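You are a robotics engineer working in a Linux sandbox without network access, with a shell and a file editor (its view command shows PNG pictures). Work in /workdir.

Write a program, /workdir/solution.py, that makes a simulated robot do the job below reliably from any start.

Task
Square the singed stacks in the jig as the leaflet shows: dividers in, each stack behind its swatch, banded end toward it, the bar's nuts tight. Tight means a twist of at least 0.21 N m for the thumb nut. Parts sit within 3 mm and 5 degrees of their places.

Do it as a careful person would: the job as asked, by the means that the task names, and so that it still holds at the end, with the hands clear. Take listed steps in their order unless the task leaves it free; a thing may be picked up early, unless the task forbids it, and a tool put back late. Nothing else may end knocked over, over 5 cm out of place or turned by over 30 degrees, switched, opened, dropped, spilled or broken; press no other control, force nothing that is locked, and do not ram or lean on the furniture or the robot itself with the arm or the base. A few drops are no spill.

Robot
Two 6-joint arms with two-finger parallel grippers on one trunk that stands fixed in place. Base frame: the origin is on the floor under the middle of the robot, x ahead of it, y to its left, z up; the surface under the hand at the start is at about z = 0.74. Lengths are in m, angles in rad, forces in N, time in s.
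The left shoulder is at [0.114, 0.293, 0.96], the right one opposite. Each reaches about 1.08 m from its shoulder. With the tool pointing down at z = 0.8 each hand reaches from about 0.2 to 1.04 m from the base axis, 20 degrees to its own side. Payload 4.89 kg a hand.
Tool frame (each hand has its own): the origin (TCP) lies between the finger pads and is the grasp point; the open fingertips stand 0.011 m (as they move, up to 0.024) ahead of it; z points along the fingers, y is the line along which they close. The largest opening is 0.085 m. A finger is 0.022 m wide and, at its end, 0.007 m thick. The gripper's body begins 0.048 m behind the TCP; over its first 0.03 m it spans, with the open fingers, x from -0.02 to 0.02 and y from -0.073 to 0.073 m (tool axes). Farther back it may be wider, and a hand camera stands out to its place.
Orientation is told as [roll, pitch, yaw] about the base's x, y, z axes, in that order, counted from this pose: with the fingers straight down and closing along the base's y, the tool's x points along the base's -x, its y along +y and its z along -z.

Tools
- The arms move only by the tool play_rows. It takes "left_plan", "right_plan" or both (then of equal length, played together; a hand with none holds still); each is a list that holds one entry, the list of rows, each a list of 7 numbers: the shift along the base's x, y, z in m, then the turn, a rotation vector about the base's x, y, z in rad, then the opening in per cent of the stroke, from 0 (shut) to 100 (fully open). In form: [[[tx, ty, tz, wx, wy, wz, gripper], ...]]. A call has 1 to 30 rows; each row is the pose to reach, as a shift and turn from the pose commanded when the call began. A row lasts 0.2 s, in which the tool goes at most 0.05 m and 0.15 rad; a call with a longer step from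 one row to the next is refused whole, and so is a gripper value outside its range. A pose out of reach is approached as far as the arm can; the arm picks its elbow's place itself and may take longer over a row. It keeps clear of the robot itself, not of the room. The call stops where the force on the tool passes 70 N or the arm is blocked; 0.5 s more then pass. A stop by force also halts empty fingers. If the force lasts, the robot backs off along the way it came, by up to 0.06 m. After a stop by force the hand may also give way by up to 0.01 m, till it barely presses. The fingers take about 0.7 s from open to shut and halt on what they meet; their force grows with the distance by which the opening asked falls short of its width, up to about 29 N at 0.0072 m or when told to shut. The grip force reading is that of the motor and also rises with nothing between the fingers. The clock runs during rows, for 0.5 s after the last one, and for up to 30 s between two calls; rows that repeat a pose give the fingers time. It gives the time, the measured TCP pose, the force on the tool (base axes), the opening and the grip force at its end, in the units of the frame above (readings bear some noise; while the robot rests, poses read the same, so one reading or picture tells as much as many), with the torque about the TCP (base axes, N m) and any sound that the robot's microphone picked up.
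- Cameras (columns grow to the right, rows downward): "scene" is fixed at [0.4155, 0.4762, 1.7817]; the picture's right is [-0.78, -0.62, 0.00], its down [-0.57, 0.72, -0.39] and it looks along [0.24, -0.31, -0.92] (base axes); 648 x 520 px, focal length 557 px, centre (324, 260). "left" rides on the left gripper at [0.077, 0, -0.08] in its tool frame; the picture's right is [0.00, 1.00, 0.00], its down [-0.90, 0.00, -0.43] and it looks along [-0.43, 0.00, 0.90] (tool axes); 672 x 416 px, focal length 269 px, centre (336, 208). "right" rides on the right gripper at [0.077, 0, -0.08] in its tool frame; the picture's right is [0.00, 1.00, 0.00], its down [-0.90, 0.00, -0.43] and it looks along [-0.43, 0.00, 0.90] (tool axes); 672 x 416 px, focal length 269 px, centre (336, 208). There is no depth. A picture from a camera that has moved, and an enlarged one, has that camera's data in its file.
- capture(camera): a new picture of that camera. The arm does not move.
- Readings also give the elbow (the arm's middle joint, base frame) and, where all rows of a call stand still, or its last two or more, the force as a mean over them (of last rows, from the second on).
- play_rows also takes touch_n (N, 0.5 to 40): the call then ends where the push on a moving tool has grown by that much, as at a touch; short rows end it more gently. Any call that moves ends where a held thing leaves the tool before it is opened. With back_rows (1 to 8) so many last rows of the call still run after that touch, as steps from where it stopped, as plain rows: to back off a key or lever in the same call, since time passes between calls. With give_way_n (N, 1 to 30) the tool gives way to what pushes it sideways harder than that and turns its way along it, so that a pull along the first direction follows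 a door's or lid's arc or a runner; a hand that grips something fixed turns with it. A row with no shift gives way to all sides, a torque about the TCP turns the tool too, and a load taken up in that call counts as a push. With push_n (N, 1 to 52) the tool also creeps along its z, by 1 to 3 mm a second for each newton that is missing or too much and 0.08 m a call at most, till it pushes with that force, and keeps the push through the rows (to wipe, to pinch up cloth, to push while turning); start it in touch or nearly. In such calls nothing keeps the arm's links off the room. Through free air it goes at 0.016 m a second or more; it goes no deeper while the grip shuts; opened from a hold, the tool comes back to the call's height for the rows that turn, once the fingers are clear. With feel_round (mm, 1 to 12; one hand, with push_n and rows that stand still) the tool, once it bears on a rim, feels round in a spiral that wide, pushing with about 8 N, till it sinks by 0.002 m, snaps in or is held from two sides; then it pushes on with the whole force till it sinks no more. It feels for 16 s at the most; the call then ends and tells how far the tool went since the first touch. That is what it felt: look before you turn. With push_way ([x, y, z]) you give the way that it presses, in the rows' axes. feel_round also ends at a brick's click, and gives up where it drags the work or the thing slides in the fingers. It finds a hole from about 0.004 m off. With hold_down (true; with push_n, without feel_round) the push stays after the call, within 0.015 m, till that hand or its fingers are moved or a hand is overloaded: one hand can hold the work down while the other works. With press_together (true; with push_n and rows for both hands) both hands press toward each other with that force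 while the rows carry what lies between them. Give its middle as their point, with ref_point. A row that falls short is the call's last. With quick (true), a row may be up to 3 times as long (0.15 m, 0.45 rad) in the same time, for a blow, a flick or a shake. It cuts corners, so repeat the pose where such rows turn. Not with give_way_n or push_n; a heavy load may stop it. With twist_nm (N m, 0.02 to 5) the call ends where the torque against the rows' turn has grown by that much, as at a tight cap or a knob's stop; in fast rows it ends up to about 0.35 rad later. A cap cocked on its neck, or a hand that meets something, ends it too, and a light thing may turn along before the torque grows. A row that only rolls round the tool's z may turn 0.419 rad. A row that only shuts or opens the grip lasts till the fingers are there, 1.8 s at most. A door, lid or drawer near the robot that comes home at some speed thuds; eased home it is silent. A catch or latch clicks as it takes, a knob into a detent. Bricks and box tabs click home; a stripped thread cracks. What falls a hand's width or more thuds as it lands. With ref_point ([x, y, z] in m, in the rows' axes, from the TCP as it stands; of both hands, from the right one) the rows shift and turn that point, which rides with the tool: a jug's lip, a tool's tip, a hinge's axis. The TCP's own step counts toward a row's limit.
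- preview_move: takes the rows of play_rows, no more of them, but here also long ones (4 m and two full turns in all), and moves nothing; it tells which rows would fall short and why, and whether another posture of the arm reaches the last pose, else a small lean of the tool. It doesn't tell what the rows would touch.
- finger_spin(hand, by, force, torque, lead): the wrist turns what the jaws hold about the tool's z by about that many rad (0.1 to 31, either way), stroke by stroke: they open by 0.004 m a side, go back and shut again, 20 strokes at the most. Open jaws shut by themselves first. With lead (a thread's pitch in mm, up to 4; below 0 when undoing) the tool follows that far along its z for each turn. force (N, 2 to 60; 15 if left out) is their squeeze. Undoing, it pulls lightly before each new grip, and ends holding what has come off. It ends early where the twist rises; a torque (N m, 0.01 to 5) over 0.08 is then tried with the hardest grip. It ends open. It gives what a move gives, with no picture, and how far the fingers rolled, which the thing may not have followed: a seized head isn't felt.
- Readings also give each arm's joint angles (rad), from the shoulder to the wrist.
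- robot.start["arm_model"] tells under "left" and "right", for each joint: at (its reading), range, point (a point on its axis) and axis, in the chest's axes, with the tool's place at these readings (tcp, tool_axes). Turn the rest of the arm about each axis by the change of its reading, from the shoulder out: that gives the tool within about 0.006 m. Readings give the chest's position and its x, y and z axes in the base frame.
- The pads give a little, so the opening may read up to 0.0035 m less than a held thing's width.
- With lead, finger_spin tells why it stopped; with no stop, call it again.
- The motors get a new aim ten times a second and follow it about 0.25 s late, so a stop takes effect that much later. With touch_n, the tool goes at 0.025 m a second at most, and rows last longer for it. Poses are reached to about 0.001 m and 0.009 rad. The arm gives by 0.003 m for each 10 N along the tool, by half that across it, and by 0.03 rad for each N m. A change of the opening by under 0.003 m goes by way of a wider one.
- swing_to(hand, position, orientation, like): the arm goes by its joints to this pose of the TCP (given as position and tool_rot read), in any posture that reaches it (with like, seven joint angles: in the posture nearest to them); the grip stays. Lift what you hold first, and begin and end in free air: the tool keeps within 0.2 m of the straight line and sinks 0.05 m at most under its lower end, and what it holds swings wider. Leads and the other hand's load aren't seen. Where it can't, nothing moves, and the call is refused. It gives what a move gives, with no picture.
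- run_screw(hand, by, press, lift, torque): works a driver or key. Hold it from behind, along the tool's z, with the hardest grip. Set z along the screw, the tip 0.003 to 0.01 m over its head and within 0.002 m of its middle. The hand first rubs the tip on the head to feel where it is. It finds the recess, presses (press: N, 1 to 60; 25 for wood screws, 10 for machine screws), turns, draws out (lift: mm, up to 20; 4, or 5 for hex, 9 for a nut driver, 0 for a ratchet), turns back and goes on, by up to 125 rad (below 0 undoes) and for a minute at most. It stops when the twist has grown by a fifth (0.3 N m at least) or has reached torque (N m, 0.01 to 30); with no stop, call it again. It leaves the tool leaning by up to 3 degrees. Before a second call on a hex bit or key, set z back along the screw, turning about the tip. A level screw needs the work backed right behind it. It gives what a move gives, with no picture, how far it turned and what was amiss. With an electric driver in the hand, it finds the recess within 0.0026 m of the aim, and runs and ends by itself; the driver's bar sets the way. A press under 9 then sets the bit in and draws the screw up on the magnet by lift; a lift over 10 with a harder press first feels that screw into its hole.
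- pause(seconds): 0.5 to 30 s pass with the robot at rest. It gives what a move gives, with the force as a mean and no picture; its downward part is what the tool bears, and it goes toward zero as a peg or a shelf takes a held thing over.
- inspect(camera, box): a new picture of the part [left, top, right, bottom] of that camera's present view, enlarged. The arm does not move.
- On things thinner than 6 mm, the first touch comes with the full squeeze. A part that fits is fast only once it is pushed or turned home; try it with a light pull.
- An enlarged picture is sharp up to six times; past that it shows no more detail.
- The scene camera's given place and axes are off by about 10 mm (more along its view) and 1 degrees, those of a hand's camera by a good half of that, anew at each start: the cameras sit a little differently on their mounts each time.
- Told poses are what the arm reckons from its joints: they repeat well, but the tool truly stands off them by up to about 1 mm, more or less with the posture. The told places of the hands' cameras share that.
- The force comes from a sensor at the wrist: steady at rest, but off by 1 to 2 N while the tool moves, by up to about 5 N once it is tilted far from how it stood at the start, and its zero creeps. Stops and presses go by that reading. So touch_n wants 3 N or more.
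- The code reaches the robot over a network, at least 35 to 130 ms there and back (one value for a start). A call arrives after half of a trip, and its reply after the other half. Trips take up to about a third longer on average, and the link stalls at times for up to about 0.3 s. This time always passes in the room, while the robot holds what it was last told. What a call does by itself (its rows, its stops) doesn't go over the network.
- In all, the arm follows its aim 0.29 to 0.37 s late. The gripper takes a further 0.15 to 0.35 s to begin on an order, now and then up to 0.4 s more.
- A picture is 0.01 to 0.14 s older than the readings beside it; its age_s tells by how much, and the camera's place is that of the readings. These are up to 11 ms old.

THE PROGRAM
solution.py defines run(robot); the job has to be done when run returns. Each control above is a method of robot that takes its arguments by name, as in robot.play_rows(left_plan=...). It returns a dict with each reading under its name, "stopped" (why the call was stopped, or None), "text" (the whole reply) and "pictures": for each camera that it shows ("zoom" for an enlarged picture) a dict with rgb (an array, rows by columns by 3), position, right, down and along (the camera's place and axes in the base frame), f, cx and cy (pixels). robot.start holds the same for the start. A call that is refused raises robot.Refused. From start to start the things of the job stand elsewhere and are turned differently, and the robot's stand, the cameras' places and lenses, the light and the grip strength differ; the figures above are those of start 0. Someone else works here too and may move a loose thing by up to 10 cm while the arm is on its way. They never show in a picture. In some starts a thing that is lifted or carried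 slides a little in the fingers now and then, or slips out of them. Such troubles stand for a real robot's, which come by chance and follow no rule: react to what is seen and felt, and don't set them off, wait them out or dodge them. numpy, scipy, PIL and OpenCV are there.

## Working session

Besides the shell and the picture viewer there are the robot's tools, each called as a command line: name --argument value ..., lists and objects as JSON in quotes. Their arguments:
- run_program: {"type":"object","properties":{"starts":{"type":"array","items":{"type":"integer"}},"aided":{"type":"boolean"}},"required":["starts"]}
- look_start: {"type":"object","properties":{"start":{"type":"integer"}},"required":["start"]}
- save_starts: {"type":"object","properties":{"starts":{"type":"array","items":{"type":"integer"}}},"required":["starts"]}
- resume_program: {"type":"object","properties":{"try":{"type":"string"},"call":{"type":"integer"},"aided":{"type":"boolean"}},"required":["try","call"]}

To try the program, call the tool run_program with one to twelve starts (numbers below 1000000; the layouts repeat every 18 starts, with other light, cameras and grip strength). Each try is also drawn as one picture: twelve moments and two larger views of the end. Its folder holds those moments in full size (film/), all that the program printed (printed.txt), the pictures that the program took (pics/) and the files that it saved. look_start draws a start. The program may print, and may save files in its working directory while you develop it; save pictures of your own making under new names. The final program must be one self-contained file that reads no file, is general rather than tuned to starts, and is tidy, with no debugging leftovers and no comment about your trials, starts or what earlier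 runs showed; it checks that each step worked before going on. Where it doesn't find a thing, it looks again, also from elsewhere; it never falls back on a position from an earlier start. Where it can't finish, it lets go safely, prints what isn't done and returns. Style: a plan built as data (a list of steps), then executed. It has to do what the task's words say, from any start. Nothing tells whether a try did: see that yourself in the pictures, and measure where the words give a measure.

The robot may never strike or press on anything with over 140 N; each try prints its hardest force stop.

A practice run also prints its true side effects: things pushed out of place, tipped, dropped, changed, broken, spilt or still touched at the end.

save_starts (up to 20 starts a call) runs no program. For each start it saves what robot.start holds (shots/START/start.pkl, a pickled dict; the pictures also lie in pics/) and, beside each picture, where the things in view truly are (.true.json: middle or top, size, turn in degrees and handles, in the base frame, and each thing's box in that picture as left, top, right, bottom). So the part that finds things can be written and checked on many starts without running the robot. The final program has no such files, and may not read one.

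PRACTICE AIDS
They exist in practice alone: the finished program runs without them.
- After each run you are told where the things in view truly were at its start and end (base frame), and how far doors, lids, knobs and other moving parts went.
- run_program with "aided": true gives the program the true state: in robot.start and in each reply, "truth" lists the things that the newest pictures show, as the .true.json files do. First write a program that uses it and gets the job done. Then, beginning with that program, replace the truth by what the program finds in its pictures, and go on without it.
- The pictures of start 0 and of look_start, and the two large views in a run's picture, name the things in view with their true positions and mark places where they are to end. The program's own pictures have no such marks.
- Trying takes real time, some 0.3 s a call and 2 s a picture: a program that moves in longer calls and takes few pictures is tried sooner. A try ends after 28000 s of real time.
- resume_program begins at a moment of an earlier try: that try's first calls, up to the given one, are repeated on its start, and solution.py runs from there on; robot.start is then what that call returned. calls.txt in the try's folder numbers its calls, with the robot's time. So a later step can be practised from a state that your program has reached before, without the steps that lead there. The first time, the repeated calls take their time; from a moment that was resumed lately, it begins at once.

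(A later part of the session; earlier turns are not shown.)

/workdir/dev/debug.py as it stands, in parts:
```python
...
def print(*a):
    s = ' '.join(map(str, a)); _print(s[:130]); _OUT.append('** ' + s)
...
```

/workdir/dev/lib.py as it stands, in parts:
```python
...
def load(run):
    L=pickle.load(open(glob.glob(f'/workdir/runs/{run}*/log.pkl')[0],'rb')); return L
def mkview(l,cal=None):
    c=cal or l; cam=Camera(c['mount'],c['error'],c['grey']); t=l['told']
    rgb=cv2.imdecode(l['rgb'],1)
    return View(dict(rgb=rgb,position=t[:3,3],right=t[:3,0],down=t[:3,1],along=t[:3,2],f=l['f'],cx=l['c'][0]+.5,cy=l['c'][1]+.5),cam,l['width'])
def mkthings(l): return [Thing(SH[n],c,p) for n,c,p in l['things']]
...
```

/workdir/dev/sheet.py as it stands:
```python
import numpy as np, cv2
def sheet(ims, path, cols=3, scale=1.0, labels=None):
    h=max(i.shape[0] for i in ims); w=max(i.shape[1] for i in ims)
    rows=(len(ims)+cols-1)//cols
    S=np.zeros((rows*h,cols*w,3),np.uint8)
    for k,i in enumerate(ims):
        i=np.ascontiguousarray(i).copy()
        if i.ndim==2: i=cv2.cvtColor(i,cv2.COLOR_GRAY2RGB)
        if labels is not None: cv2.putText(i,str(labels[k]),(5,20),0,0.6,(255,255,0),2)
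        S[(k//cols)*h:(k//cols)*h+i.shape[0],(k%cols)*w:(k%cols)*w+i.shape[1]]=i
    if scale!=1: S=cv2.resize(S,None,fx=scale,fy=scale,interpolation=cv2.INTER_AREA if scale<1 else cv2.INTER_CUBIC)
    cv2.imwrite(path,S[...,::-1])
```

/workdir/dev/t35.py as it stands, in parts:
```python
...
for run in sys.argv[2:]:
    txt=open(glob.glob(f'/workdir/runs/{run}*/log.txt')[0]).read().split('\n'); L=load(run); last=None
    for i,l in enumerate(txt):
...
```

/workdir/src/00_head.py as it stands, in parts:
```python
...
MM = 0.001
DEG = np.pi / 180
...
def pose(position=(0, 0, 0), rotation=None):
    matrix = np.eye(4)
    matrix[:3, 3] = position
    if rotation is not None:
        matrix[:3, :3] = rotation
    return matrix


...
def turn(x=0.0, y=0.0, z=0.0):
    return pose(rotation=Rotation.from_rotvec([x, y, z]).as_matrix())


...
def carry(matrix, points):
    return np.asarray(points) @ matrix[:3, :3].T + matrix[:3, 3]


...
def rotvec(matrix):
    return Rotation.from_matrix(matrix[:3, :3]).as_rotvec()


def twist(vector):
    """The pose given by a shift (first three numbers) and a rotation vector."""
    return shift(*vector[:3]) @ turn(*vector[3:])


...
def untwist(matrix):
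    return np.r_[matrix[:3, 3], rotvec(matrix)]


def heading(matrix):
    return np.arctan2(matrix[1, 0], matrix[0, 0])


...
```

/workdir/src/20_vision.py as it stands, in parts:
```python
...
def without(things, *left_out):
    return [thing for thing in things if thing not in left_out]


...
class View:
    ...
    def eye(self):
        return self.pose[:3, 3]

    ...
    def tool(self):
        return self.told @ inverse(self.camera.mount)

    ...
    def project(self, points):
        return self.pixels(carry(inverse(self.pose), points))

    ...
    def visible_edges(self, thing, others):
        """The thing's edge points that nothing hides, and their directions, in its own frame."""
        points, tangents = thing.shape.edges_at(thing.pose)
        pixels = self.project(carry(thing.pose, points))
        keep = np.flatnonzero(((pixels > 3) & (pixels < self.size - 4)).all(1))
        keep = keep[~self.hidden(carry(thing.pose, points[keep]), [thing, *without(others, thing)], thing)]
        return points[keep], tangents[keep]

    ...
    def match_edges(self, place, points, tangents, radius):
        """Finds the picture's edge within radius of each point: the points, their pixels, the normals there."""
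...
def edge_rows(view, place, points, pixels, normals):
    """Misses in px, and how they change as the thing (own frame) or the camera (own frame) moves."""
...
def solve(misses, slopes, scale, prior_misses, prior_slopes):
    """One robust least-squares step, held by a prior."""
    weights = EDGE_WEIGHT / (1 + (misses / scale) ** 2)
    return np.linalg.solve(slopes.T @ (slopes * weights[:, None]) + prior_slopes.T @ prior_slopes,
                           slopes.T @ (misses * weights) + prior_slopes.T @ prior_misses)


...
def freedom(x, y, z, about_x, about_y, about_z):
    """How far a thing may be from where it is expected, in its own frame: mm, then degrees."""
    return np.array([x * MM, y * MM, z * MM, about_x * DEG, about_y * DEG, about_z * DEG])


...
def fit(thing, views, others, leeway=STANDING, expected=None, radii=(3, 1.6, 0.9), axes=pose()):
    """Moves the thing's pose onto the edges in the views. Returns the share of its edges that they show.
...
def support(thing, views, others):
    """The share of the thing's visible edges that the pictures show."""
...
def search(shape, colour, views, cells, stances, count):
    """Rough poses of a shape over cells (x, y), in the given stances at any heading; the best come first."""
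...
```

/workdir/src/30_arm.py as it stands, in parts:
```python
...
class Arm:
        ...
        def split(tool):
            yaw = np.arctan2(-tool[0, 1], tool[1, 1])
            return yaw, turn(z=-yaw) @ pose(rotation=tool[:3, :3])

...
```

```bash
cd /workdir && grep -n "" runs/027_start48/log.txt | sed -n 38,135p | cut -c1-210
```

```text
38:   [24] t=101 play l [30]  p=[965.1 523.2 904.9] w=85.1 F=[ 0.5 -0.6  0. ] T=[7. 6. 0.]  
39:   [25] t=103 play l [7]  p=[992.9 566.4 883. ] w=85.1 F=[-0.2 -1.2 -0.3] T=[15. -3.  4.]  
40:   [26] pic 11
41:  fit red divider v[11] sup=0.87 tint=1.00 d=[-0.3 -3.6  1.   0.1 -0.1  0.2]
42:   [27] t=105 play l [3]  p=[996.1 563.8 883.7] w=25.0 F=[ 0.1 -0.6 -0.5] T=[6. 0. 1.]  
43:   [28] t=107 play l [4]  p=[996.1 563.9 883.7] w=25.0 F=[-0.1 -0.4 -0.3] T=[ 3. -3.  1.]  
44:   [29] t=110 play l [14] {'touch_n': 6} p=[995.9 563.8 813.8] w=25.0 F=[ 0.2 -1.  -0.2] T=[13.  3.  2.]  
45:   [30] t=112 play l [4]  p=[995.8 563.8 813.8] w=16.0 F=[ 0.5 -1.4  0.2] T=[12.  9.  1.]  
46:   [31] t=115 play l [8] {'touch_n': 12} p=[995.7 563.6 848.8] w=16.0 F=[ 0.2 -0.7 -1.6] T=[9. 3. 0.]  
47:   [32] pic 12
48:  fit red divider v[12] sup=0.81 tint=1.00 d=[-0.2  1.4  2.   0.6 -0.3 -0.4]
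49:  load slid [-0.1 -0.4 -2.4 -0.2  0.6  0.5] jigsup=0.00
50:  route 0.5s n=95
51:   [33] t=123 play l [30]  p=[747.8 316.  938.5] w=16.0 F=[ 1.4  0.4 -1.5] T=[-5. 19.  3.]  
52:   [34] t=129 play l [26]  p=[780.9 280.7 870.1] w=16.3 F=[-8.7  6.1  5.8] T=[ 10.  18. -20.]  
53:   [35] pic 13
54:  fit red divider v[13] sup=0.37 tint=0.70 d=[ 0.1 -0.5 -0.8 -0.   0.1  0.1]
55:  best_fit 1.8s red divider v[13] sup=0.38 crisp=0.56
56:  best_fit 0.8s red divider v[13] sup=0.79 crisp=0.73
57:  load slid [-2.4 -0.7 19.6  0.2 16.6  1.1] jigsup=0.19
58:   [36] t=135 play l [14]  p=[773.8 285.8 881.3] w=16.0 F=[-0.2 -1.2 -1.3] T=[15.  0.  8.]  
59:   [37] pic 14
60:  fit red divider v[14] sup=0.62 tint=0.91 d=[-0.9  0.1  1.2 -0.1  0.5  0.2]
61:  best_fit 1.7s red divider v[14] sup=0.91 crisp=0.89
62:  load slid [-2.4 -0.8 20.   0.5 18.   0.5] jigsup=0.28
63:  fit wooden jig v[14] sup=0.37 tint=0.97 d=[-0.3 -1.  -0.8  0.2 -0.3 -0.5]
64:** dividers into their slots: the jig is not where it was
65:== recover at call 38
66:   [38] t=139 play l [4]  p=[773.7 285.8 881.3] w=16.0 F=[ 0.2 -1.  -1.7] T=[12.  2.  5.]  
67:   [39] t=141 play l [8] {'touch_n': 12} p=[773.9 285.6 916. ] w=16.0 F=[-0.5 -1.6 -2.2] T=[15. -8.  9.]  
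68:   [40] pic 15
69:  fit red divider v[15] sup=0.91 tint=0.95 d=[-0.3 -0.1  0.  -0.   0.2  0. ]
70:  load slid [-2.4 -0.8 20.   0.7 18.   0.3] jigsup=0.17
71:  route 0.6s n=77
72:   [41] t=146 play l [30]  p=[812.2 215.4 917. ] w=0.0 F=[-2.3 -2.   0. ] T=[ 22. -23.  18.] stopped in row 14 (left hand): the held thing left the tool; the commanded pose is now the measured one {'stopped 
73:   [42] t=148 play l [4]  p=[811.8 216.1 916.2] w=6.1 F=[-2.  -1.9 -0.7] T=[ 16. -20.  14.]  
74:   [43] t=149 play l [4]  p=[811.7 216.  946.1] w=6.1 F=[-1.9 -2.1 -1.1] T=[ 15. -20.  13.]  
75:   [44] t=152 play l [4]  p=[811.7 216.  946. ] w=85.1 F=[-2.1 -2.  -0.8] T=[ 15. -22.  15.]  
76:   [45] t=154 play l [5]  p=[ 812.   216.1 1060.3] w=85.1 F=[-1.2 -1.6 -0.9] T=[  9. -13.   7.]  
77:   [46] t=159 play l [24]  p=[ 577.3  374.6 1150.2] w=85.1 F=[ 0.6 -0.7  0. ] T=[9. 9. 0.]  
78:   [47] pic 16
79:   [48] t=163 play l [14]  p=[ 817.1  486.4 1149.2] w=85.1 F=[ 0.  -0.7 -0.3] T=[10.  1.  0.]  
80:   [49] pic 17
81:   [50] t=168 play l [16]  p=[ 745.7  143.  1150.8] w=85.1 F=[ 0.5 -0.5  0. ] T=[6. 8. 0.]  
82:   [51] pic 18
83:   [52] t=172 play l [17]  p=[ 417.6  -37.1 1149.8] w=85.1 F=[0.  0.4 0.2] T=[-5.  0. -1.]  
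84:   [53] pic 19
85:   [54] t=176 play l [12]  p=[ 526.   128.6 1149.8] w=85.1 F=[ 0.3 -0.3 -0.4] T=[5. 3. 0.]  
86:   [55] pic 20
87:  doubt wooden jig 0.25
88:  detect 10.8s wooden jig 0.48[766.1 222.1 815.2]-136 0.48[766.1 222.1 815.2]-136 0.45[765.4 222.6 815.1]44 0.45[765.4 222.5 815.1]44
89:   [56] t=191 play l [18]  p=[ 789.   295.9 1060.1] w=85.1 F=[-0.5  0.1 -0.8] T=[-3. -7.  0.]  
90:   [57] pic 21
91:   [58] t=197 play l [22]  p=[ 742.4  228.1 1060.5] w=85.1 F=[1.3 1.2 0. ] T=[-17.  19.   4.]  
92:   [59] pic 22
93:   [60] t=202 play l [22]  p=[ 748.2  147.3 1059.5] w=85.1 F=[ 0.  -0.1 -0.9] T=[2. 1. 0.]  
94:   [61] pic 23
95:  fit wooden jig v[21, 22, 23] sup=0.66 tint=0.86 d=[ 0.1 -0.1  0.9  0.2 -0.3 -0.1]
96:  fit wooden jig v[21, 22, 23] sup=0.66 tint=0.86 d=[ 0.  0.  0.  0. -0. -0.]
97:  fit white leaflet v[16, 17, 18, 19, 20, 21, 22, 23] sup=0.91 tint=1.00 d=[ 1.2  0.2 -1.3 -0.4 -0.   0.3]
98:  run 13.9s HUNT red divider v[16, 17, 18, 19, 20, 21, 22, 23] 0.79[779.9 212.3 785.6]up[-97. -24.  -1.] 0.79[780.  212.3 785.4]up[97. 24. -2.] 0.02[812.  180.7 871.2]up[ -2.   2. 100.]
99:   [62] t=228 play l [30]  p=[ 803.5  289.8 1060.1] w=85.1 F=[ 0.2 -0.4 -0.5] T=[5. 4. 1.]  
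100:   [63] t=229 play l [5]  p=[ 806.9  299.3 1059.8] w=85.1 F=[ 0.  -1.  -0.3] T=[15. -1.  0.]  
101:   [64] pic 24
102:   [65] t=235 play l [22]  p=[ 749.5  220.3 1060.5] w=85.1 F=[0.7 0.5 0. ] T=[-6. 13.  2.]  
103:   [66] pic 25
104:   [67] t=240 play l [22]  p=[ 757.7  124.2 1059.8] w=85.1 F=[ 0.1  0.3 -0.4] T=[-5.  2.  0.]  
105:   [68] pic 26
106:  run 7.1s HUNT red divider v[24, 25, 26] 0.78[779.9 212.3 786.8]up[-97. -25.   2.] 0.78[779.8 212.3 786.8]up[ 97. -25.  -1.] 0.78[779.9 212.3 786.8]up[-97.  25.  -2.]
107:  stock red red red blu bro bla gre bra bra ste
108:== plan at call 69
109:  plan 1.8s MOVE red divider c=4.9 w=70 tip=[-5. 10. 35.] lean=41>35 park[638.3 -27.  844.6]up[   0. -100.    0.]
110:   [69] t=258 play l [30]  p=[791.7 154.9 887.3] w=79.4 F=[ 1.7  1.6 -0.2] T=[-17.  22.  23.]  
111:   [70] t=260 play l [6]  p=[797.3 156.7 869.3] w=79.4 F=[ 1.8  1.6 -0.4] T=[-16.  22.  24.]  
112:   [71] pic 27
113:  fit red divider v[27] sup=0.88 tint=1.00 d=[ 0.9  0.6 -0.5  0.   0.8  0.8]
114:   [72] t=262 play l [3]  p=[796.7 156.3 867.7] w=79.4 F=[ 2.3  1.6 -0.4] T=[-14.  26.  29.]  
115:   [73] t=263 play l [4]  p=[796.8 156.3 867.7] w=79.4 F=[2.3 1.7 0.1] T=[-20.  26.  30.]  
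116:   [74] t=268 play l [19] {'touch_n': 6} p=[779.8 212.2 800. ] w=79.4 F=[1.5 1.5 0.6] T=[-21.  15.  22.]  
117:   [75] t=270 play l [4]  p=[779.8 212.1 800.2] w=70.1 F=[ 2.1  1.3 -0.2] T=[-12.  23.  23.]  
118:   [76] t=272 play l [8] {'touch_n': 12} p=[780.  212.5 835.1] w=70.1 F=[ 2.4  1.8 -2.4] T=[-9. 29. 29.]  
119:   [77] pic 28
120:  fit red divider v[28] sup=0.92 tint=1.00 d=[ 0.3  1.5 -0.9 -0.3  0.7 -0.1]
121:  load slid [ 0.4 -0.7  1.8  0.6 -0.1  0.4] jigsup=0.65
122:  route 0.9s n=53
123:   [78] t=280 play l [30]  p=[630.9 -18.6 886. ] w=70.1 F=[ 1.4 -0.9 -1.6] T=[10. 14.  8.]  
124:   [79] t=282 play l [4]  p=[623.6 -26.9 874.5] w=70.1 F=[ 1.  -0.7 -2. ] T=[8. 4. 8.]  
125:   [80] pic 29
126:  fit red divider v[29] sup=0.94 tint=1.00 d=[ 0.4  0.3 -0.   0.  -0.1 -0.2]
127:  load slid [ 0.3 -0.8  2.2  0.6 -0.3  0.3] jigsup=0.68
128:   [81] t=283 play l [3]  p=[623.8 -26.7 874.3] w=70.1 F=[ 1.2 -0.8 -1.5] T=[ 9. 12.  9.]  
129:   [82] t=288 play l [20] {'touch_n': 4} p=[622.8 -26.5 847.7] w=70.1 F=[ 1.4 -1.2  0.2] T=[18.  5.  9.] stopped in row 20 (left hand): the force on the tool changed by as much as was asked; the commanded p
130:   [83] t=290 play l [4]  p=[622.9 -26.6 847.7] w=75.5 F=[ 1.3 -1.  -0.8] T=[11.  8.  9.]  
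131:   [84] t=294 play l [16]  p=[572.5 -26.4 921.4] w=75.5 F=[ 1.5 -1.6 -1.1] T=[18.  7. 13.]  
132:   [85] t=296 play l [4]  p=[572.  -26.7 952. ] w=75.5 F=[ 1.2 -1.2 -1.1] T=[14.  4. 10.]  
133:   [86] t=298 play l [4]  p=[572.  -26.7 952. ] w=85.1 F=[ 1.6 -0.4 -1.6] T=[4. 5. 4.]  
134:   [87] t=305 play l [30]  p=[ 678.6   22.  1060.1] w=85.1 F=[ 0.1 -1.2  0.4] T=[17.  2.  0.]  
135:   [88] t=306 play l [2]  p=[ 678.6   22.  1060. ] w=85.1 F=[ 0.2 -0.6  0. ] T=[8. 3. 0.]  
```

```bash
cd /workdir && cat runs/026_start48/printed.txt; grep -n "calibrate\|fit wooden jig\|misfit\|MOVE" runs/027_start48/log.txt | cut -c1-170
```

```text
dividers into their slots: the jig is not where it was
dividers into their slots: the jig is not where it was
dividers into their slots: the jig is not where it was
dividers into their slots: the jig is not where it was
dividers into their slots: the jig is not where it was
dividers into their slots: the jig is not where it was
black stack behind its swatch: the black stack does not go into its place
clamp bar onto the studs: the jig is not where it was
clamp bar onto the studs: the jig is not where it was
clamp bar onto the studs: the steel bar does not go into its place
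clamp bar onto the studs: the jig is not where it was
clamp bar onto the studs: the jig is not where it was
clamp bar onto the studs: the jig is not where it was
All steps are done.
25:  calibrate 5.4s [71.1 53.1 77.1 67.9 68.  70.2 71.2 73.6 72.7 75.9 72.3] err=[ 4.7  1.   6.4  0.4 -0.3  0.1] jig=[759.5 225.4 740.6] -135.1
26:  calibrate 6.2s [62.6 56.7 70.6 67.1 64.7 60.3 72.3 68.3 69.8 69.2 69.8] err=[ 4.7  1.   7.9  0.5 -0.3  0.1] jig=[759.4 225.6 739.2] 44.9
37:  plan 1.8s MOVE red divider c=2.5 w=16 tip=[ 0. 14. 43.] lean=20>20 seat
63:  fit wooden jig v[14] sup=0.37 tint=0.97 d=[-0.3 -1.  -0.8  0.2 -0.3 -0.5]
95:  fit wooden jig v[21, 22, 23] sup=0.66 tint=0.86 d=[ 0.1 -0.1  0.9  0.2 -0.3 -0.1]
96:  fit wooden jig v[21, 22, 23] sup=0.66 tint=0.86 d=[ 0.  0.  0.  0. -0. -0.]
109:  plan 1.8s MOVE red divider c=4.9 w=70 tip=[-5. 10. 35.] lean=41>35 park[638.3 -27.  844.6]up[   0. -100.    0.]
143:  plan 0.7s MOVE red divider c=4.0 w=16 tip=[ 0. 44. 38.] lean=35>55 seat
161:  fit wooden jig v[35] sup=0.86 tint=1.00 d=[-1.8 -1.9 -0.   0.3  0.  -0.2]
166:  fit wooden jig v[36] sup=0.83 tint=1.00 d=[-1.6 -1.7  0.1  0.3  0.  -0.2]
175:  fit wooden jig v[37, 38] sup=0.76 tint=1.00 d=[-1.5 -1.3 -0.2  0.2 -0.1 -0.1]
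177:  misfit red divider [ 0.3 -2.1 -0.5 -0.7  0.1 -0.2]
179:  plan 0.6s MOVE red divider c=2.3 w=16 tip=[  0. -48.  32.] lean=0>0 seat
202:  fit wooden jig v[42] sup=0.88 tint=1.00 d=[ 0.1 -0.2 -0.1 -0.1 -0.2  0.2]
211:  fit wooden jig v[43, 44] sup=0.82 tint=1.00 d=[ 0.6  0.4  0.   0.2 -0.2  0.2]
213:  misfit red divider [-1.1 -0.4 -0.1  1.2  0.8  0. ]
215:  plan 0.6s MOVE red divider c=2.2 w=16 tip=[ 0.  8. 48.] lean=20>20 seat
235:  fit wooden jig v[47] sup=0.83 tint=1.00 d=[ 0.3  0.7  0.8 -0.3  0.3  0. ]
240:  fit wooden jig v[48] sup=0.86 tint=1.00 d=[ 0.5  0.9  0.5 -0.3  0.4  0. ]
249:  fit wooden jig v[49, 50] sup=0.83 tint=1.00 d=[ 0.6  0.8  0.4 -0.3  0.6 -0. ]
251:  misfit red divider [ 0.5 -0.4  0.4  0.  -0.1 -0.2]
253:  plan 3.2s MOVE blue stack c=1.0 w=32 tip=[ 0. -6. 78.] lean=0>0 seat
272:  fit wooden jig v[53] sup=0.79 tint=1.00 d=[-0.5  0.3 -0.6 -0.  -0.1  0.1]
277:  fit wooden jig v[54] sup=0.76 tint=1.00 d=[-0.4  0.4 -0.8 -0.  -0.1  0.1]
286:  fit wooden jig v[55, 56] sup=0.84 tint=1.00 d=[-0.1  0.2 -0.6 -0.1 -0.2  0. ]
288:  misfit blue stack [-1.  -1.3  1.5 -0.3  0.2 -0.3]
290:  plan 1.8s MOVE black stack c=2.5 w=32 tip=[  0. -22.  77.] lean=10>10 seat
309:  fit wooden jig v[59] sup=0.89 tint=0.95 d=[-0.6 -1.3  0.7  0.3 -0.3 -0. ]
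314:  fit wooden jig v[60] sup=0.93 tint=0.95 d=[-0.6 -1.4  0.7  0.3 -0.3 -0.1]
323:  fit wooden jig v[61, 62] sup=0.80 tint=1.00 d=[-0.7 -1.3  0.8  0.3 -0.4 -0. ]
325:  misfit black stack [-0.1  1.9  2.4  1.3  0.2 -0.4]
327:  plan 0.8s MOVE brown stack c=2.0 w=32 tip=[  0. -22.  77.] lean=10>10 seat
350:  fit wooden jig v[66] sup=0.82 tint=0.32 d=[ 0.1  0.1 -1.2 -0.1 -0.  -0. ]
355:  fit wooden jig v[67] sup=0.86 tint=0.32 d=[ 0.3  0.4 -1.  -0.1 -0.  -0. ]
364:  fit wooden jig v[68, 69] sup=0.66 tint=1.00 d=[ 0.2  0.5 -1.5  0.  -0.1 -0.1]
366:  misfit brown stack [ 2.4  1.9  3.4  1.2 -0.7 -0.7]
374:  fit wooden jig v[70, 71, 72] sup=0.70 tint=1.00 d=[ 0.9  0.8 -0.  -0.2  0.1  0.1]
376:  misfit brown stack [ 0.7 -0.7  1.5 -0.2  0.3 -0.4]
378:  plan 2.6s MOVE grey stack c=2.8 w=32 tip=[ 0. -6. 73.] lean=0>0 seat
399:  fit wooden jig v[75] sup=0.75 tint=0.20 d=[-0.3  0.2  0.6 -0.1  0.2  0.1]
404:  fit wooden jig v[76] sup=0.74 tint=0.32 d=[-0.4  0.1  0.8 -0.   0.2  0.1]
413:  fit wooden jig v[77, 78] sup=0.76 tint=1.00 d=[-0.4  0.1  0.4 -0.1  0.4  0. ]
415:  misfit grey stack [ 0.3 -1.1  1.9 -0.4  0.3  0.2]
422:  fit wooden jig v[79, 80, 81] sup=0.74 tint=1.00 d=[ 0.2 -0.3  0.1  0.1 -0.2 -0. ]
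424:  misfit red divider [-0.  -0.2  1.3 -0.1  0.1 -0.1]
426:  misfit red divider [-0.1 -0.   1.6  0.  -0.2 -0.1]
428:  misfit red divider [ 0.7 -1.5  1.6  0.1 -0.4 -0. ]
430:  plan 0.5s MOVE steel bar c=2.7 w=28 tip=[0. 0. 2.] lean=2>0 seat
448:  fit wooden jig v[84] sup=0.86 tint=0.79 d=[-1.6 -1.6  1.6  0.3 -0.1  0. ]
453:  fit wooden jig v[85] sup=0.83 tint=0.95 d=[-1.5 -1.6  2.   0.3 -0.   0. ]
463:  fit wooden jig v[87] sup=0.81 tint=0.79 d=[-1.4 -1.9  2.3  0.2  0.1  0.1]
468:  fit wooden jig v[88] sup=0.82 tint=0.95 d=[-1.4 -1.8  1.9  0.2 -0.   0. ]
478:  fit wooden jig v[90] sup=0.85 tint=1.00 d=[-1.5 -1.9  2.5  0.2  0.1  0. ]
483:  fit wooden jig v[91] sup=0.81 tint=1.00 d=[-1.6 -1.6  1.8  0.3 -0.1  0. ]
493:  fit wooden jig v[93] sup=0.88 tint=0.79 d=[-1.4 -1.9  2.5  0.2  0.1  0.1]
498:  fit wooden jig v[94] sup=0.86 tint=0.95 d=[-1.4 -2.   2.8  0.2  0.   0.1]
507:  fit wooden jig v[95, 96] sup=0.68 tint=1.00 d=[ 0.1 -0.8  0.1  0.2 -0.1  0. ]
509:  misfit steel bar [-0.9 -2.3  0.7  0.7  0.2  0. ]
511:  plan 0.8s MOVE brass nut c=0.7 w=29 tip=[0. 0. 4.] lean=0>0 seat
546:  fit wooden jig v[103, 104, 105] sup=0.75 tint=1.00 d=[-0.3  0.8 -0.3 -0.2  0.1  0. ]
547:  fit wooden jig v[103, 104, 105] sup=0.75 tint=1.00 d=[-0.  -0.   0.  -0.1  0.  -0. ]
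580:  fit wooden jig v[112, 113, 114] sup=0.77 tint=1.00 d=[ 0.2 -0.1  0.2 -0.1  0.  -0. ]
582:  misfit red divider [-0.1 -0.1  1.1 -0.1  0.1 -0.1]
584:  misfit red divider [-0.2 -0.1  1.5  0.  -0.1 -0.1]
586:  misfit red divider [ 0.6 -1.5  1.4  0.1 -0.3 -0. ]
588:  plan 0.6s MOVE brass nut c=0.7 w=29 tip=[0. 0. 4.] lean=0>0 seat
605:  fit wooden jig v[117] sup=0.81 tint=0.48 d=[-1.6 -0.3  0.8  0.  -0.   0.1]
617:  fit wooden jig v[118, 119] sup=0.75 tint=1.00 d=[-1.4 -1.1  1.6  0.1 -0.5  0.2]
619:  misfit brass nut [-0.1  0.9  1.4 -0.1  0.   0. ]
621:  plan 0.4s MOVE brass nut c=0.7 w=29 tip=[0. 0. 4.] lean=0>1 seat
640:  fit wooden jig v[122] sup=0.83 tint=0.78 d=[ 1.4  1.1 -1.7 -0.1  0.3 -0. ]
645:  fit wooden jig v[123] sup=0.80 tint=0.78 d=[ 1.1  0.9 -1.6 -0.1  0.4  0.1]
657:  fit wooden jig v[124, 125] sup=0.79 tint=1.00 d=[ 1.2 -0.  -1.   0.  -0.1 -0.2]
659:  misfit brass nut [ 0.2 -1.4  0.2  0.  -0.   0. ]
```

```bash
cd /workdir && grep -n "calibrate\|fit wooden jig\|misfit\|MOVE" runs/027_start45/log.txt | cut -c1-170
```

```text
25:  calibrate 5.7s [79.3 81.  82.8 78.3 85.  82.7 77.3 80.  76.4 77.7 78.5] err=[ 2.2  1.1 22.   0.1  0.3 -0.5] jig=[761.  226.  740.2] -135.0
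26:  calibrate 6.0s [68.1 73.6 75.6 71.5 77.4 68.3 73.6 73.5 72.7 72.5 76.2] err=[ 2.3  0.8 22.3  0.1  0.3 -0.5] jig=[761. 226. 740.] 45.0
37:  plan 1.9s MOVE red divider c=3.1 w=16 tip=[ 0.  0. 49.] lean=30>30 seat
56:  fit wooden jig v[13] sup=0.90 tint=1.00 d=[-0.  -0.4  0.9  0.   0.   0. ]
61:  fit wooden jig v[14] sup=0.90 tint=1.00 d=[-0.2 -0.7  0.9  0.   0.1 -0. ]
70:  fit wooden jig v[15, 16] sup=0.85 tint=1.00 d=[-0.2 -0.3  0.7 -0.  -0.   0. ]
72:  misfit red divider [ 1.4  4.8  0.5 -0.2 -1.2 -0. ]
79:  fit wooden jig v[17, 18, 19] sup=0.81 tint=1.00 d=[ 0.2  0.2 -0.6  0.  -0.1  0. ]
81:  misfit red divider [ 0.4  4.9  0.9 -0.  -0.2 -0.1]
98:  fit wooden jig v[20, 21, 22] sup=0.81 tint=1.00 d=[ 0.1 -0.  -0.2  0.  -0.  -0. ]
100:  misfit red divider [ 0.3 -0.6  1.2 -0.  -0.2  0.1]
102:  plan 0.6s MOVE red divider c=2.3 w=16 tip=[  0. -48.  32.] lean=0>0 seat
120:  fit wooden jig v[25] sup=0.97 tint=1.00 d=[-0.5 -0.8  0.2  0.3  0.   0. ]
125:  fit wooden jig v[26] sup=0.96 tint=1.00 d=[-0.3 -0.8  0.3  0.2  0.1 -0. ]
134:  fit wooden jig v[27, 28] sup=0.88 tint=1.00 d=[-0.4 -0.6  0.5  0.3  0.1  0. ]
136:  misfit red divider [ 0.1  1.4 -1.2  0.9  0.2 -0.1]
138:  plan 3.4s MOVE red divider c=3.7 w=16 tip=[ 0. -8. 58.] lean=20>20 seat
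154:  fit wooden jig v[31] sup=0.90 tint=0.95 d=[ 0.2  0.2  0.2 -0.1 -0.1  0. ]
159:  fit wooden jig v[32] sup=0.90 tint=1.00 d=[ 0.   0.1  0.1 -0.1 -0.1  0. ]
168:  fit wooden jig v[33, 34] sup=0.90 tint=1.00 d=[ 0.2  0.5  0.  -0.1 -0.1 -0. ]
170:  misfit red divider [-0.2 -0.4 -0.6  0.9  0.2 -0. ]
172:  plan 4.1s MOVE blue stack c=1.0 w=32 tip=[ 0. -6. 78.] lean=0>0 seat
191:  fit wooden jig v[37] sup=0.91 tint=1.00 d=[-0.   0.   0.3 -0.2  0.1 -0. ]
200:  fit wooden jig v[38, 39] sup=0.93 tint=1.00 d=[ 0.1  0.1  0.2 -0.3  0.  -0. ]
202:  misfit blue stack [-0.3  0.2  0.9  0.   0.2  0.1]
204:  plan 2.2s MOVE black stack c=2.5 w=32 tip=[  0. -22.  77.] lean=10>10 seat
222:  fit wooden jig v[42] sup=0.98 tint=0.95 d=[-0.  -0.5  0.1  0.3 -0.  -0. ]
231:  fit wooden jig v[43, 44] sup=0.83 tint=1.00 d=[-0.1 -0.4 -0.2  0.3 -0.1  0. ]
233:  misfit black stack [-0.4  0.5  1.  -0.1  0.1 -0.3]
235:  plan 0.9s MOVE brown stack c=2.0 w=32 tip=[  0. -22.  77.] lean=10>10 seat
253:  fit wooden jig v[47] sup=0.92 tint=0.48 d=[-0.  -0.3  0.5 -0.1  0.1 -0. ]
262:  fit wooden jig v[48, 49] sup=0.82 tint=1.00 d=[ 0.2 -0.2 -0.  -0.   0.1 -0.1]
264:  misfit brown stack [-0.2  0.5  0.9 -0.2  0.2 -0.2]
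266:  plan 0.5s MOVE grey stack c=1.5 w=32 tip=[ 0. -6. 73.] lean=0>0 seat
284:  fit wooden jig v[52] sup=0.85 tint=0.20 d=[ 0.   0.7  0.2 -0.1  0.1  0.1]
293:  fit wooden jig v[53, 54] sup=0.84 tint=1.00 d=[-0.1  0.7 -0.1 -0.2  0.1  0.1]
295:  misfit grey stack [ 0.1 -0.   0.8 -0.   0.1 -0.2]
302:  fit wooden jig v[55, 56, 57] sup=0.83 tint=1.00 d=[ 0.  -0.   0.   0.  -0.1 -0. ]
304:  misfit red divider [ 0.3 -1.2  0.5 -0.1 -0.1  0.1]
306:  misfit red divider [ 0.6 -0.6  0.8 -0.1 -0.2  0. ]
308:  misfit red divider [ 0.3 -0.5  0.8 -0.1 -0.2  0.1]
310:  plan 0.5s MOVE steel bar c=2.7 w=28 tip=[0. 0. 2.] lean=0>0 seat
328:  fit wooden jig v[60] sup=0.87 tint=0.63 d=[-0.2 -0.3  0.3  0.  -0.   0. ]
337:  fit wooden jig v[61, 62] sup=0.91 tint=1.00 d=[-0.1 -0.3 -0.1  0.  -0.1  0. ]
339:  misfit steel bar [ 0.7  1.1 -0.1 -0.1 -0.4 -0.1]
341:  plan 0.8s MOVE brass nut c=0.7 w=29 tip=[0. 0. 4.] lean=0>0 seat
358:  fit wooden jig v[65] sup=0.89 tint=0.47 d=[ 0.1  0.2  0.1 -0.1  0.1 -0. ]
363:  fit wooden jig v[66] sup=0.89 tint=0.48 d=[ 0.1 -0.1  0.  -0.1  0.1 -0. ]
375:  fit wooden jig v[67, 68] sup=0.82 tint=1.00 d=[-0.3  0.6 -0.1 -0.1 -0.  -0. ]
377:  misfit brass nut [-0.3 -0.1  0.8 -0.3 -0.2  0. ]
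379:  plan 0.4s MOVE brass nut c=0.7 w=29 tip=[0. 0. 4.] lean=0>0 seat
397:  fit wooden jig v[71] sup=0.85 tint=0.78 d=[ 0.5 -0.5  0.2  0.1  0.2  0.1]
410:  fit wooden jig v[72, 73] sup=0.88 tint=1.00 d=[ 0.7 -0.6 -0.1 -0.2 -0.1 -0. ]
412:  misfit brass nut [-0.1  0.4  0.2 -0.2 -0.3  0. ]
```

```bash
cd /workdir/dev && cat > t37.py <<'EOF'
from lib import *
import re
run=sys.argv[1]; txt=open(glob.glob(f'/workdir/runs/{run}*/log.txt')[0]).read().split('\n'); L=load(run)
ids=[]
for l in txt:
    m=re.search(r'fit wooden jig v\[(.*?)\]',l)
    if m: ids+=[int(x) for x in m[1].split(',')]
ids=sorted(set(i for i in ids if i>=int(sys.argv[2])))
ids=eval(sys.argv[3]) if len(sys.argv)>3 else ids
cam=None; M=[]
for i in ids:
    v=mkview(L[i],L[-1]); cam=cam or v.camera; v.camera=cam
    th=mkthings(L[i]) if L[i]['things'] else []
    if L[i]['held']: th[L[i]['held']].pose=v.tool@L[min(i+1,len(L)-1)]['in_hand']
    jig=th[0] if th else mkthings(L[12])[0]; o=without(th,jig); c=replace(jig)
    s=fit(c,[v],o,freedom(4,4,4,0.6,0.6,0.6)); m=v.match_edges(c.pose,*v.visible_edges(c,o),0.9*MM)
    if len(m[0])>100 and s>0.6: M.append((i,v,m,s,o))
jig=replace(jig)
def solve_all(focal):
    J=jig.pose.copy(); e0=cam.error.copy(); k=0
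    F=[v.focal for _,v,*_ in M]
    for scale in (8,3,1.5,1,1,1):
        A=[];b=[]
        for (i,v,m,*_),f in zip(M,F):
            v.focal=f*(1+k); r,a,c=edge_rows(v,J,*m); px=v.project(carry(J,m[0]))-v.centre
            A.append(np.c_[a,c,(px*m[2]).sum(1)*focal]); b.append(r)
        A=np.vstack(A); b=np.concatenate(b); w=1/(1+(b/scale)**2)
        st=np.linalg.solve(A.T@(A*w[:,None])+np.eye(13)*1e-3,A.T@(b*w)); J=J@twist(st[:6]); cam.error=cam.error@twist(st[6:12]); k+=st[12]
    print('focal',round(k*100,2),'med',np.median(abs(b)).round(3),'err',untwist(cam.error)/freedom(1,1,1,1,1,1),'jig',J[:3,3]*1e3,rotvec(turn(z=-heading(J))@J)/DEG,heading(J)/DEG)
    out=[]
    for i,v,m,s,o in M:
        c=replace(jig,pose=J); s0=support(c,[v],o); fit(c,[v],o,freedom(2,2,2,.3,.3,.3)); out.append((i,s0,s,*(c.pose-J)[:3,3]*1e3))
    cam.error=e0
    for (i,v,*_),f in zip(M,F): v.focal=f
    return np.array(out)
print('was',untwist(cam.error)/freedom(1,1,1,1,1,1))
o=solve_all(0); print(o[:,1:3].mean(0),np.sqrt((o[:,3:]**2).mean(0)))
o2=solve_all(1); print(o2[:,1:3].mean(0),np.sqrt((o2[:,3:]**2).mean(0)))
for r,(i,v,*_) in zip(o2,M): print(r, 'yaw',round(np.arctan2(-v.tool[0,1],v.tool[1,1])/DEG),v.tool[:3,3]*1e3)
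EOF
timeout 500 python3 t37.py 027_start48 21 | cut -c1-160
```

```text
was [ 4.72  1.03  6.43  0.42 -0.35  0.15]
focal 0.0 med 0.5 err [ 6.1  -0.42  6.72  0.24 -0.55 -0.09] jig [766.02 223.03 740.94] [ 0.13 -0.26  0.  ] -135.9853630215086
[0.73 0.81] [0.35 0.8  0.73]
focal -0.01 med 0.5 err [ 6.1  -0.42  6.75  0.24 -0.55 -0.09] jig [766.02 223.03 740.94] [ 0.13 -0.26  0.  ] -135.98507599513604
[0.73 0.81] [0.35 0.8  0.74]
[35.    0.77  0.86 -0.13  0.75  0.79] yaw 134 [757.97 307.53 852.77]
[36.    0.75  0.83 -0.13  0.49  0.91] yaw 134 [757.13 309.45 853.52]
[37.    0.74  0.82  0.01  0.59  0.58] yaw 134 [757.66 309.68 891.08]
[38.    0.8   0.8   0.28 -0.12  0.27] yaw 134 [ 821.06  242.62 1019.8 ]
[42.    0.87  0.89 -0.41  0.43 -0.19] yaw 134 [799.13 188.98 861.23]
[43.    0.82  0.82 -0.3   0.1  -0.15] yaw 134 [800.11 188.42 893.99]
[44.    0.84  0.84 -0.07 -0.14  0.14] yaw 134 [ 784.71  205.44 1019.8 ]
[47.    0.81  0.82  0.21  0.29  0.11] yaw -46 [718.38 199.65 876.1 ]
[48.    0.86  0.85  0.17  0.12 -0.2 ] yaw -46 [718.3  197.69 875.88]
[49.    0.86  0.86  0.15  0.15 -0.15] yaw -46 [718.86 197.36 895.75]
[50.    0.79  0.84 -0.61 -0.51 -0.16] yaw -46 [ 709.49  204.71 1019.93]
[53.    0.79  0.79  0.49 -0.04 -0.2 ] yaw -46 [781.32 245.62 932.08]
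[54.    0.77  0.76  0.45 -0.17 -0.38] yaw -46 [782.42 244.76 936.99]
[55.    0.84  0.83  0.22 -0.1  -0.12] yaw -46 [782.06 245.17 897.12]
[56.    0.85  0.85  0.02 -0.38  0.18] yaw -46 [ 769.34  257.38 1019.46]
[59.    0.89  0.9  -0.04 -0.05 -0.  ] yaw 134 [803.76 295.24 930.9 ]
[60.    0.91  0.94 -0.13 -0.    0.06] yaw 134 [804.02 298.11 931.59]
[61.    0.84  0.83  0.02  0.16  0.33] yaw 134 [803.62 297.48 919.16]
[62.    0.79  0.79  0.13  0.09  0.34] yaw 134 [ 838.13  264.21 1019.63]
[66.    0.78  0.82 -0.26  0.28 -0.24] yaw 134 [690.02 190.13 933.2 ]
[67.    0.81  0.87 -0.3  -0.09  0.02] yaw 134 [690.82 187.61 933.19]
[68.    0.7   0.7  -0.12  0.12 -0.27] yaw 134 [690.46 188.75 920.19]
[69.    0.65  0.69 -0.51 -0.64  0.2 ] yaw 134 [ 723.38  153.96 1020.21]
[70.    0.66  0.7  -0.19 -0.91 -0.82] yaw -113 [ 738.36  241.54 1059.3 ]
[71.    0.64  0.7  -0.48 -0.5  -0.78] yaw -21 [ 685.06  176.8  1060.23]
[72.    0.6   0.71 -0.69 -0.38 -0.6 ] yaw 70 [ 682.38   93.25 1060.42]
[75.    0.74  0.75  0.01 -0.42 -0.44] yaw -46 [744.01 208.54 952.86]
[76.    0.72  0.74  0.05 -0.4  -0.35] yaw -46 [743.96 208.67 956.66]
[77.    0.72  0.8   0.26  0.02 -0.66] yaw -46 [743.89 208.67 909.96]
[78.    0.68  0.74  0.13 -0.85 -0.23] yaw -46 [ 732.49  218.64 1020.34]
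[79.    0.68  0.74  0.05 -0.74 -0.27] yaw -107 [ 787.61  295.55 1059.98]
[80.    0.68  0.75 -0.24 -0.82 -0.57] yaw -16 [ 743.73  228.31 1060.18]
[81.    0.78  0.8  -0.28 -0.72  0.12] yaw 76 [ 747.2   148.6  1059.54]
[84.    0.55  0.86  0.55  1.63  0.94] yaw -136 [763.17 225.51 925.03]
[85.    0.64  0.84  0.34  1.56  1.42] yaw -136 [763.57 227.99 926.95]
[87.    0.54  0.83  0.21  1.59  1.4 ] yaw -136 [763.41 225.74 924.99]
[88.    0.58  0.82  0.    1.73  1.71] yaw -136 [763.5  226.85 927.29]
[90.    0.67  0.88  0.33  1.68  1.61] yaw -136 [764.9  227.54 925.11]
[91.    0.58  0.83  0.4   1.76  1.36] yaw -136 [765.03 229.66 928.16]
[93.    0.54  0.88  0.15  1.74  1.82] yaw -136 [761.28 224.14 924.92]
[94.    0.59  0.88  0.1   1.7   1.88] yaw -136 [761.67 226.18 927.9 ]
[95.    0.59  0.81  0.72  1.6   0.81] yaw -136 [760.88 225.73 916.72]
[96.    0.71  0.77 -0.63  0.11  0.12] yaw -136 [ 764.39  231.52 1019.13]
[103.     0.71   0.76   0.06  -0.62  -0.55] yaw -107 [ 787.26  296.84 1060.01]
[104.     0.72   0.74   0.    -0.7   -0.58] yaw -15 [ 741.52  229.44 1060.02]
[105.     0.79   0.82  -0.4   -0.5   -0.01] yaw 76 [ 747.41  150.05 1060.13]
[112.     0.69   0.68   0.09  -0.68  -0.08] yaw -107 [ 787.9   295.85 1060.28]
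[113.     0.72   0.73  -0.22  -0.69  -0.35] yaw -16 [ 742.49  229.24 1059.88]
[114.     0.78   0.82  -0.54  -0.61   0.16] yaw 76 [ 747.87  149.29 1059.71]
[117.     0.84   0.81   0.6    0.42   0.39] yaw 59 [851.48 311.55 923.18]
[119.     0.7    0.84   0.76   0.82   0.91] yaw 113 [ 852.44  314.49 1020.07]
[122.     0.71   0.82  -0.28   0.17  -1.24] yaw -61 [675.59 142.72 925.05]
[123.     0.68   0.81  -0.16   0.45  -1.2 ] yaw -61 [676.26 141.64 921.86]
[124.     0.71   0.83  -0.72   0.38  -0.14] yaw 111 [675.26 141.63 933.02]
[125.     0.77   0.79  -0.61  -0.2    0.28] yaw 111 [ 675.42  141.52 1019.42]
```

```bash
cd /workdir/dev && timeout 500 python3 t37.py 027_start48 0 "range(11)" | cut -c1-160
```

```text
was [ 4.72  1.03  6.43  0.42 -0.35  0.15]
focal 0.0 med 0.472 err [ 4.72  1.05  6.43  0.42 -0.35  0.15] jig [759.51 225.44 740.57] [-0.16 -0.12 -0.  ] -135.10859578523255
[0.7  0.74] [0.77 0.31 0.94]
focal -0.56 med 0.477 err [ 4.81  1.01  8.64  0.42 -0.36  0.14] jig [759.51 225.44 740.62] [-0.14 -0.11 -0.  ] -135.10446679147987
[0.7  0.74] [0.8  0.33 1.02]
[ 0.    0.7   0.71 -0.54 -0.33  1.72] yaw -5 [ 577.92  374.56 1150.01]
[ 1.    0.73  0.74  0.51 -0.26  0.38] yaw 5 [ 816.47  486.66 1150.24]
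[ 2.    0.72  0.72 -0.24  0.38  1.06] yaw -22 [ 746.15  142.86 1149.84]
[ 3.    0.76  0.74  1.47  0.47 -1.98] yaw -52 [ 416.91  -36.82 1149.71]
[ 4.    0.71  0.72  0.29 -0.35  0.06] yaw -32 [ 526.02  128.26 1149.91]
[ 5.    0.72  0.72 -0.06  0.14  0.18] yaw -135 [ 786.6   253.23 1060.3 ]
[ 6.    0.53  0.75  1.75 -0.01  1.2 ] yaw -80 [ 717.96  453.31 1059.66]
[ 7.    0.77  0.77 -0.15 -0.18  0.1 ] yaw -45 [ 759.01  206.64 1059.7 ]
[ 8.    0.7   0.76 -0.67  0.57 -0.83] yaw 0 [ 655.48  110.61 1059.69]
[ 9.    0.68  0.74 -0.81  0.32 -0.77] yaw 45 [ 624.43   88.86 1060.42]
[10.    0.71  0.77  0.26  0.16  0.63] yaw 120 [ 766.19  212.34 1059.81]
```

```bash
cd /workdir/dev && cat > t38.py <<'EOF'
from lib import *
import re
run=sys.argv[1]; txt=open(glob.glob(f'/workdir/runs/{run}*/log.txt')[0]).read().split('\n'); L=load(run)
ids=[]
for l in txt:
    m=re.search(r'fit wooden jig v\[(.*?)\]',l)
    if m: ids+=[int(x) for x in m[1].split(',')]
ids=sorted(set(i for i in ids if i>=int(sys.argv[2])))
ids=eval(sys.argv[3]) if len(sys.argv)>3 else ids
cam=None; M=[]
for i in ids:
    v=mkview(L[i],L[-1]); cam=cam or v.camera; v.camera=cam
    th=mkthings(L[i]) if L[i]['things'] else []
    if L[i]['held']: th[L[i]['held']].pose=v.tool@L[min(i+1,len(L)-1)]['in_hand']
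    jig=th[0] if th else mkthings(L[12])[0]; o=without(th,jig); c=replace(jig)
    s=fit(c,[v],o,freedom(4,4,4,0.6,0.6,0.6)); m=v.match_edges(c.pose,*v.visible_edges(c,o),1.5*MM)
    if len(m[0])>100 and s>0.6: M.append((i,v,m,s,o))
def solve_all(mask):
    J=jig.pose.copy(); e0=cam.error.copy(); k=np.zeros(5)
    for scale in (8,3,1.5,1,1,1,1):
        A=[];b=[]
        for i,v,m,*_ in M:
            r,a,c=edge_rows(v,J,*m); u=(v.project(carry(J,m[0]))-v.centre)/v.focal; n=m[2]; un=(u*n).sum(1); r2=(u**2).sum(1)
            E=np.c_[un,un*r2,un*r2**2,n]*v.focal*mask
            A.append(np.c_[a,c,E]); b.append(r-E@k)
        A=np.vstack(A); b=np.concatenate(b); w=1/(1+(b/scale)**2)
        st=np.linalg.solve(A.T@(A*w[:,None])+np.eye(17)*1e-3,A.T@(b*w)); J=J@twist(st[:6]); cam.error=cam.error@twist(st[6:12]); k+=st[12:]
    print(mask,'k%',k*100,'med',np.median(abs(b)).round(3),'err',untwist(cam.error)/freedom(1,1,1,1,1,1),'jig',J[:3,3]*1e3,rotvec(turn(z=-heading(J))@J)/DEG,round(heading(J)/DEG,2))
    cam.error=e0
print(run,len(M),'was',untwist(cam.error)/freedom(1,1,1,1,1,1), 'f',M[0][1].focal)
for mask in ([0,0,0,0,0],[1,0,0,0,0],[1,1,0,0,0],[0,0,0,1,1],[1,1,1,1,1]): solve_all(np.array(mask))
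EOF
(timeout 500 python3 t38.py 027_start48 21 > ../tmp/o1.txt & timeout 500 python3 t38.py 027_start45 11 > ../tmp/o2.txt; wait); cat ../tmp/o1.txt ../tmp/o2.txt | cut -c1-200
```

```text
027_start48 55 was [ 4.72  1.03  6.43  0.42 -0.35  0.15] f 269.3
[0 0 0 0 0] k% [0. 0. 0. 0. 0.] med 0.499 err [ 6.09 -0.41  6.7   0.24 -0.54 -0.09] jig [766.01 223.02 740.96] [ 0.13 -0.25  0.  ] -135.98
[1 0 0 0 0] k% [-0.01  0.    0.    0.    0.  ] med 0.499 err [ 6.09 -0.41  6.73  0.24 -0.54 -0.09] jig [766.01 223.02 740.96] [ 0.13 -0.25  0.  ] -135.98
[1 1 0 0 0] k% [0.02 0.11 0.   0.   0.  ] med 0.497 err [ 6.09 -0.4   6.58  0.24 -0.54 -0.08] jig [766.02 223.02 740.93] [ 0.14 -0.25  0.  ] -135.99
[0 0 0 1 1] k% [ 0.    0.    0.   -0.24 -0.24] med 0.487 err [ 6.07 -0.51  6.76  0.35 -0.65 -0.07] jig [766.04 223.01 740.87] [ 0.15 -0.24  0.  ] -136.02
[1 1 1 1 1] k% [ 0.05 -0.17  0.15 -0.24 -0.22] med 0.486 err [ 6.08 -0.5   6.72  0.34 -0.66 -0.07] jig [766.04 223.01 740.86] [ 0.15 -0.24  0.  ] -136.01
027_start45 41 was [ 2.18  1.08 22.03  0.15  0.28 -0.51] f 269.3
[0 0 0 0 0] k% [0. 0. 0. 0. 0.] med 0.25 err [ 2.22 -0.4  22.51 -0.07  0.28 -0.5 ] jig [760.87 226.26 739.95] [ 0.1 -0.1  0. ] -135.0
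[1 0 0 0 0] k% [0.14 0.   0.   0.   0.  ] med 0.242 err [ 2.22 -0.41 22.23 -0.07  0.28 -0.5 ] jig [760.88 226.27 739.94] [ 0.11 -0.1   0.  ] -135.0
[1 1 0 0 0] k% [0.15 0.01 0.   0.   0.  ] med 0.242 err [ 2.21 -0.41 22.21 -0.07  0.28 -0.5 ] jig [760.88 226.27 739.94] [ 0.11 -0.1   0.  ] -135.0
[0 0 0 1 1] k% [ 0.    0.    0.   -0.01  0.03] med 0.25 err [ 2.22 -0.4  22.51 -0.08  0.27 -0.5 ] jig [760.87 226.26 739.95] [ 0.1 -0.1  0. ] -135.0
[1 1 1 1 1] k% [ 0.13  0.18 -0.12 -0.01  0.03] med 0.243 err [ 2.21 -0.42 22.18 -0.08  0.27 -0.5 ] jig [760.88 226.27 739.93] [ 0.11 -0.1   0.  ] -135.0
```

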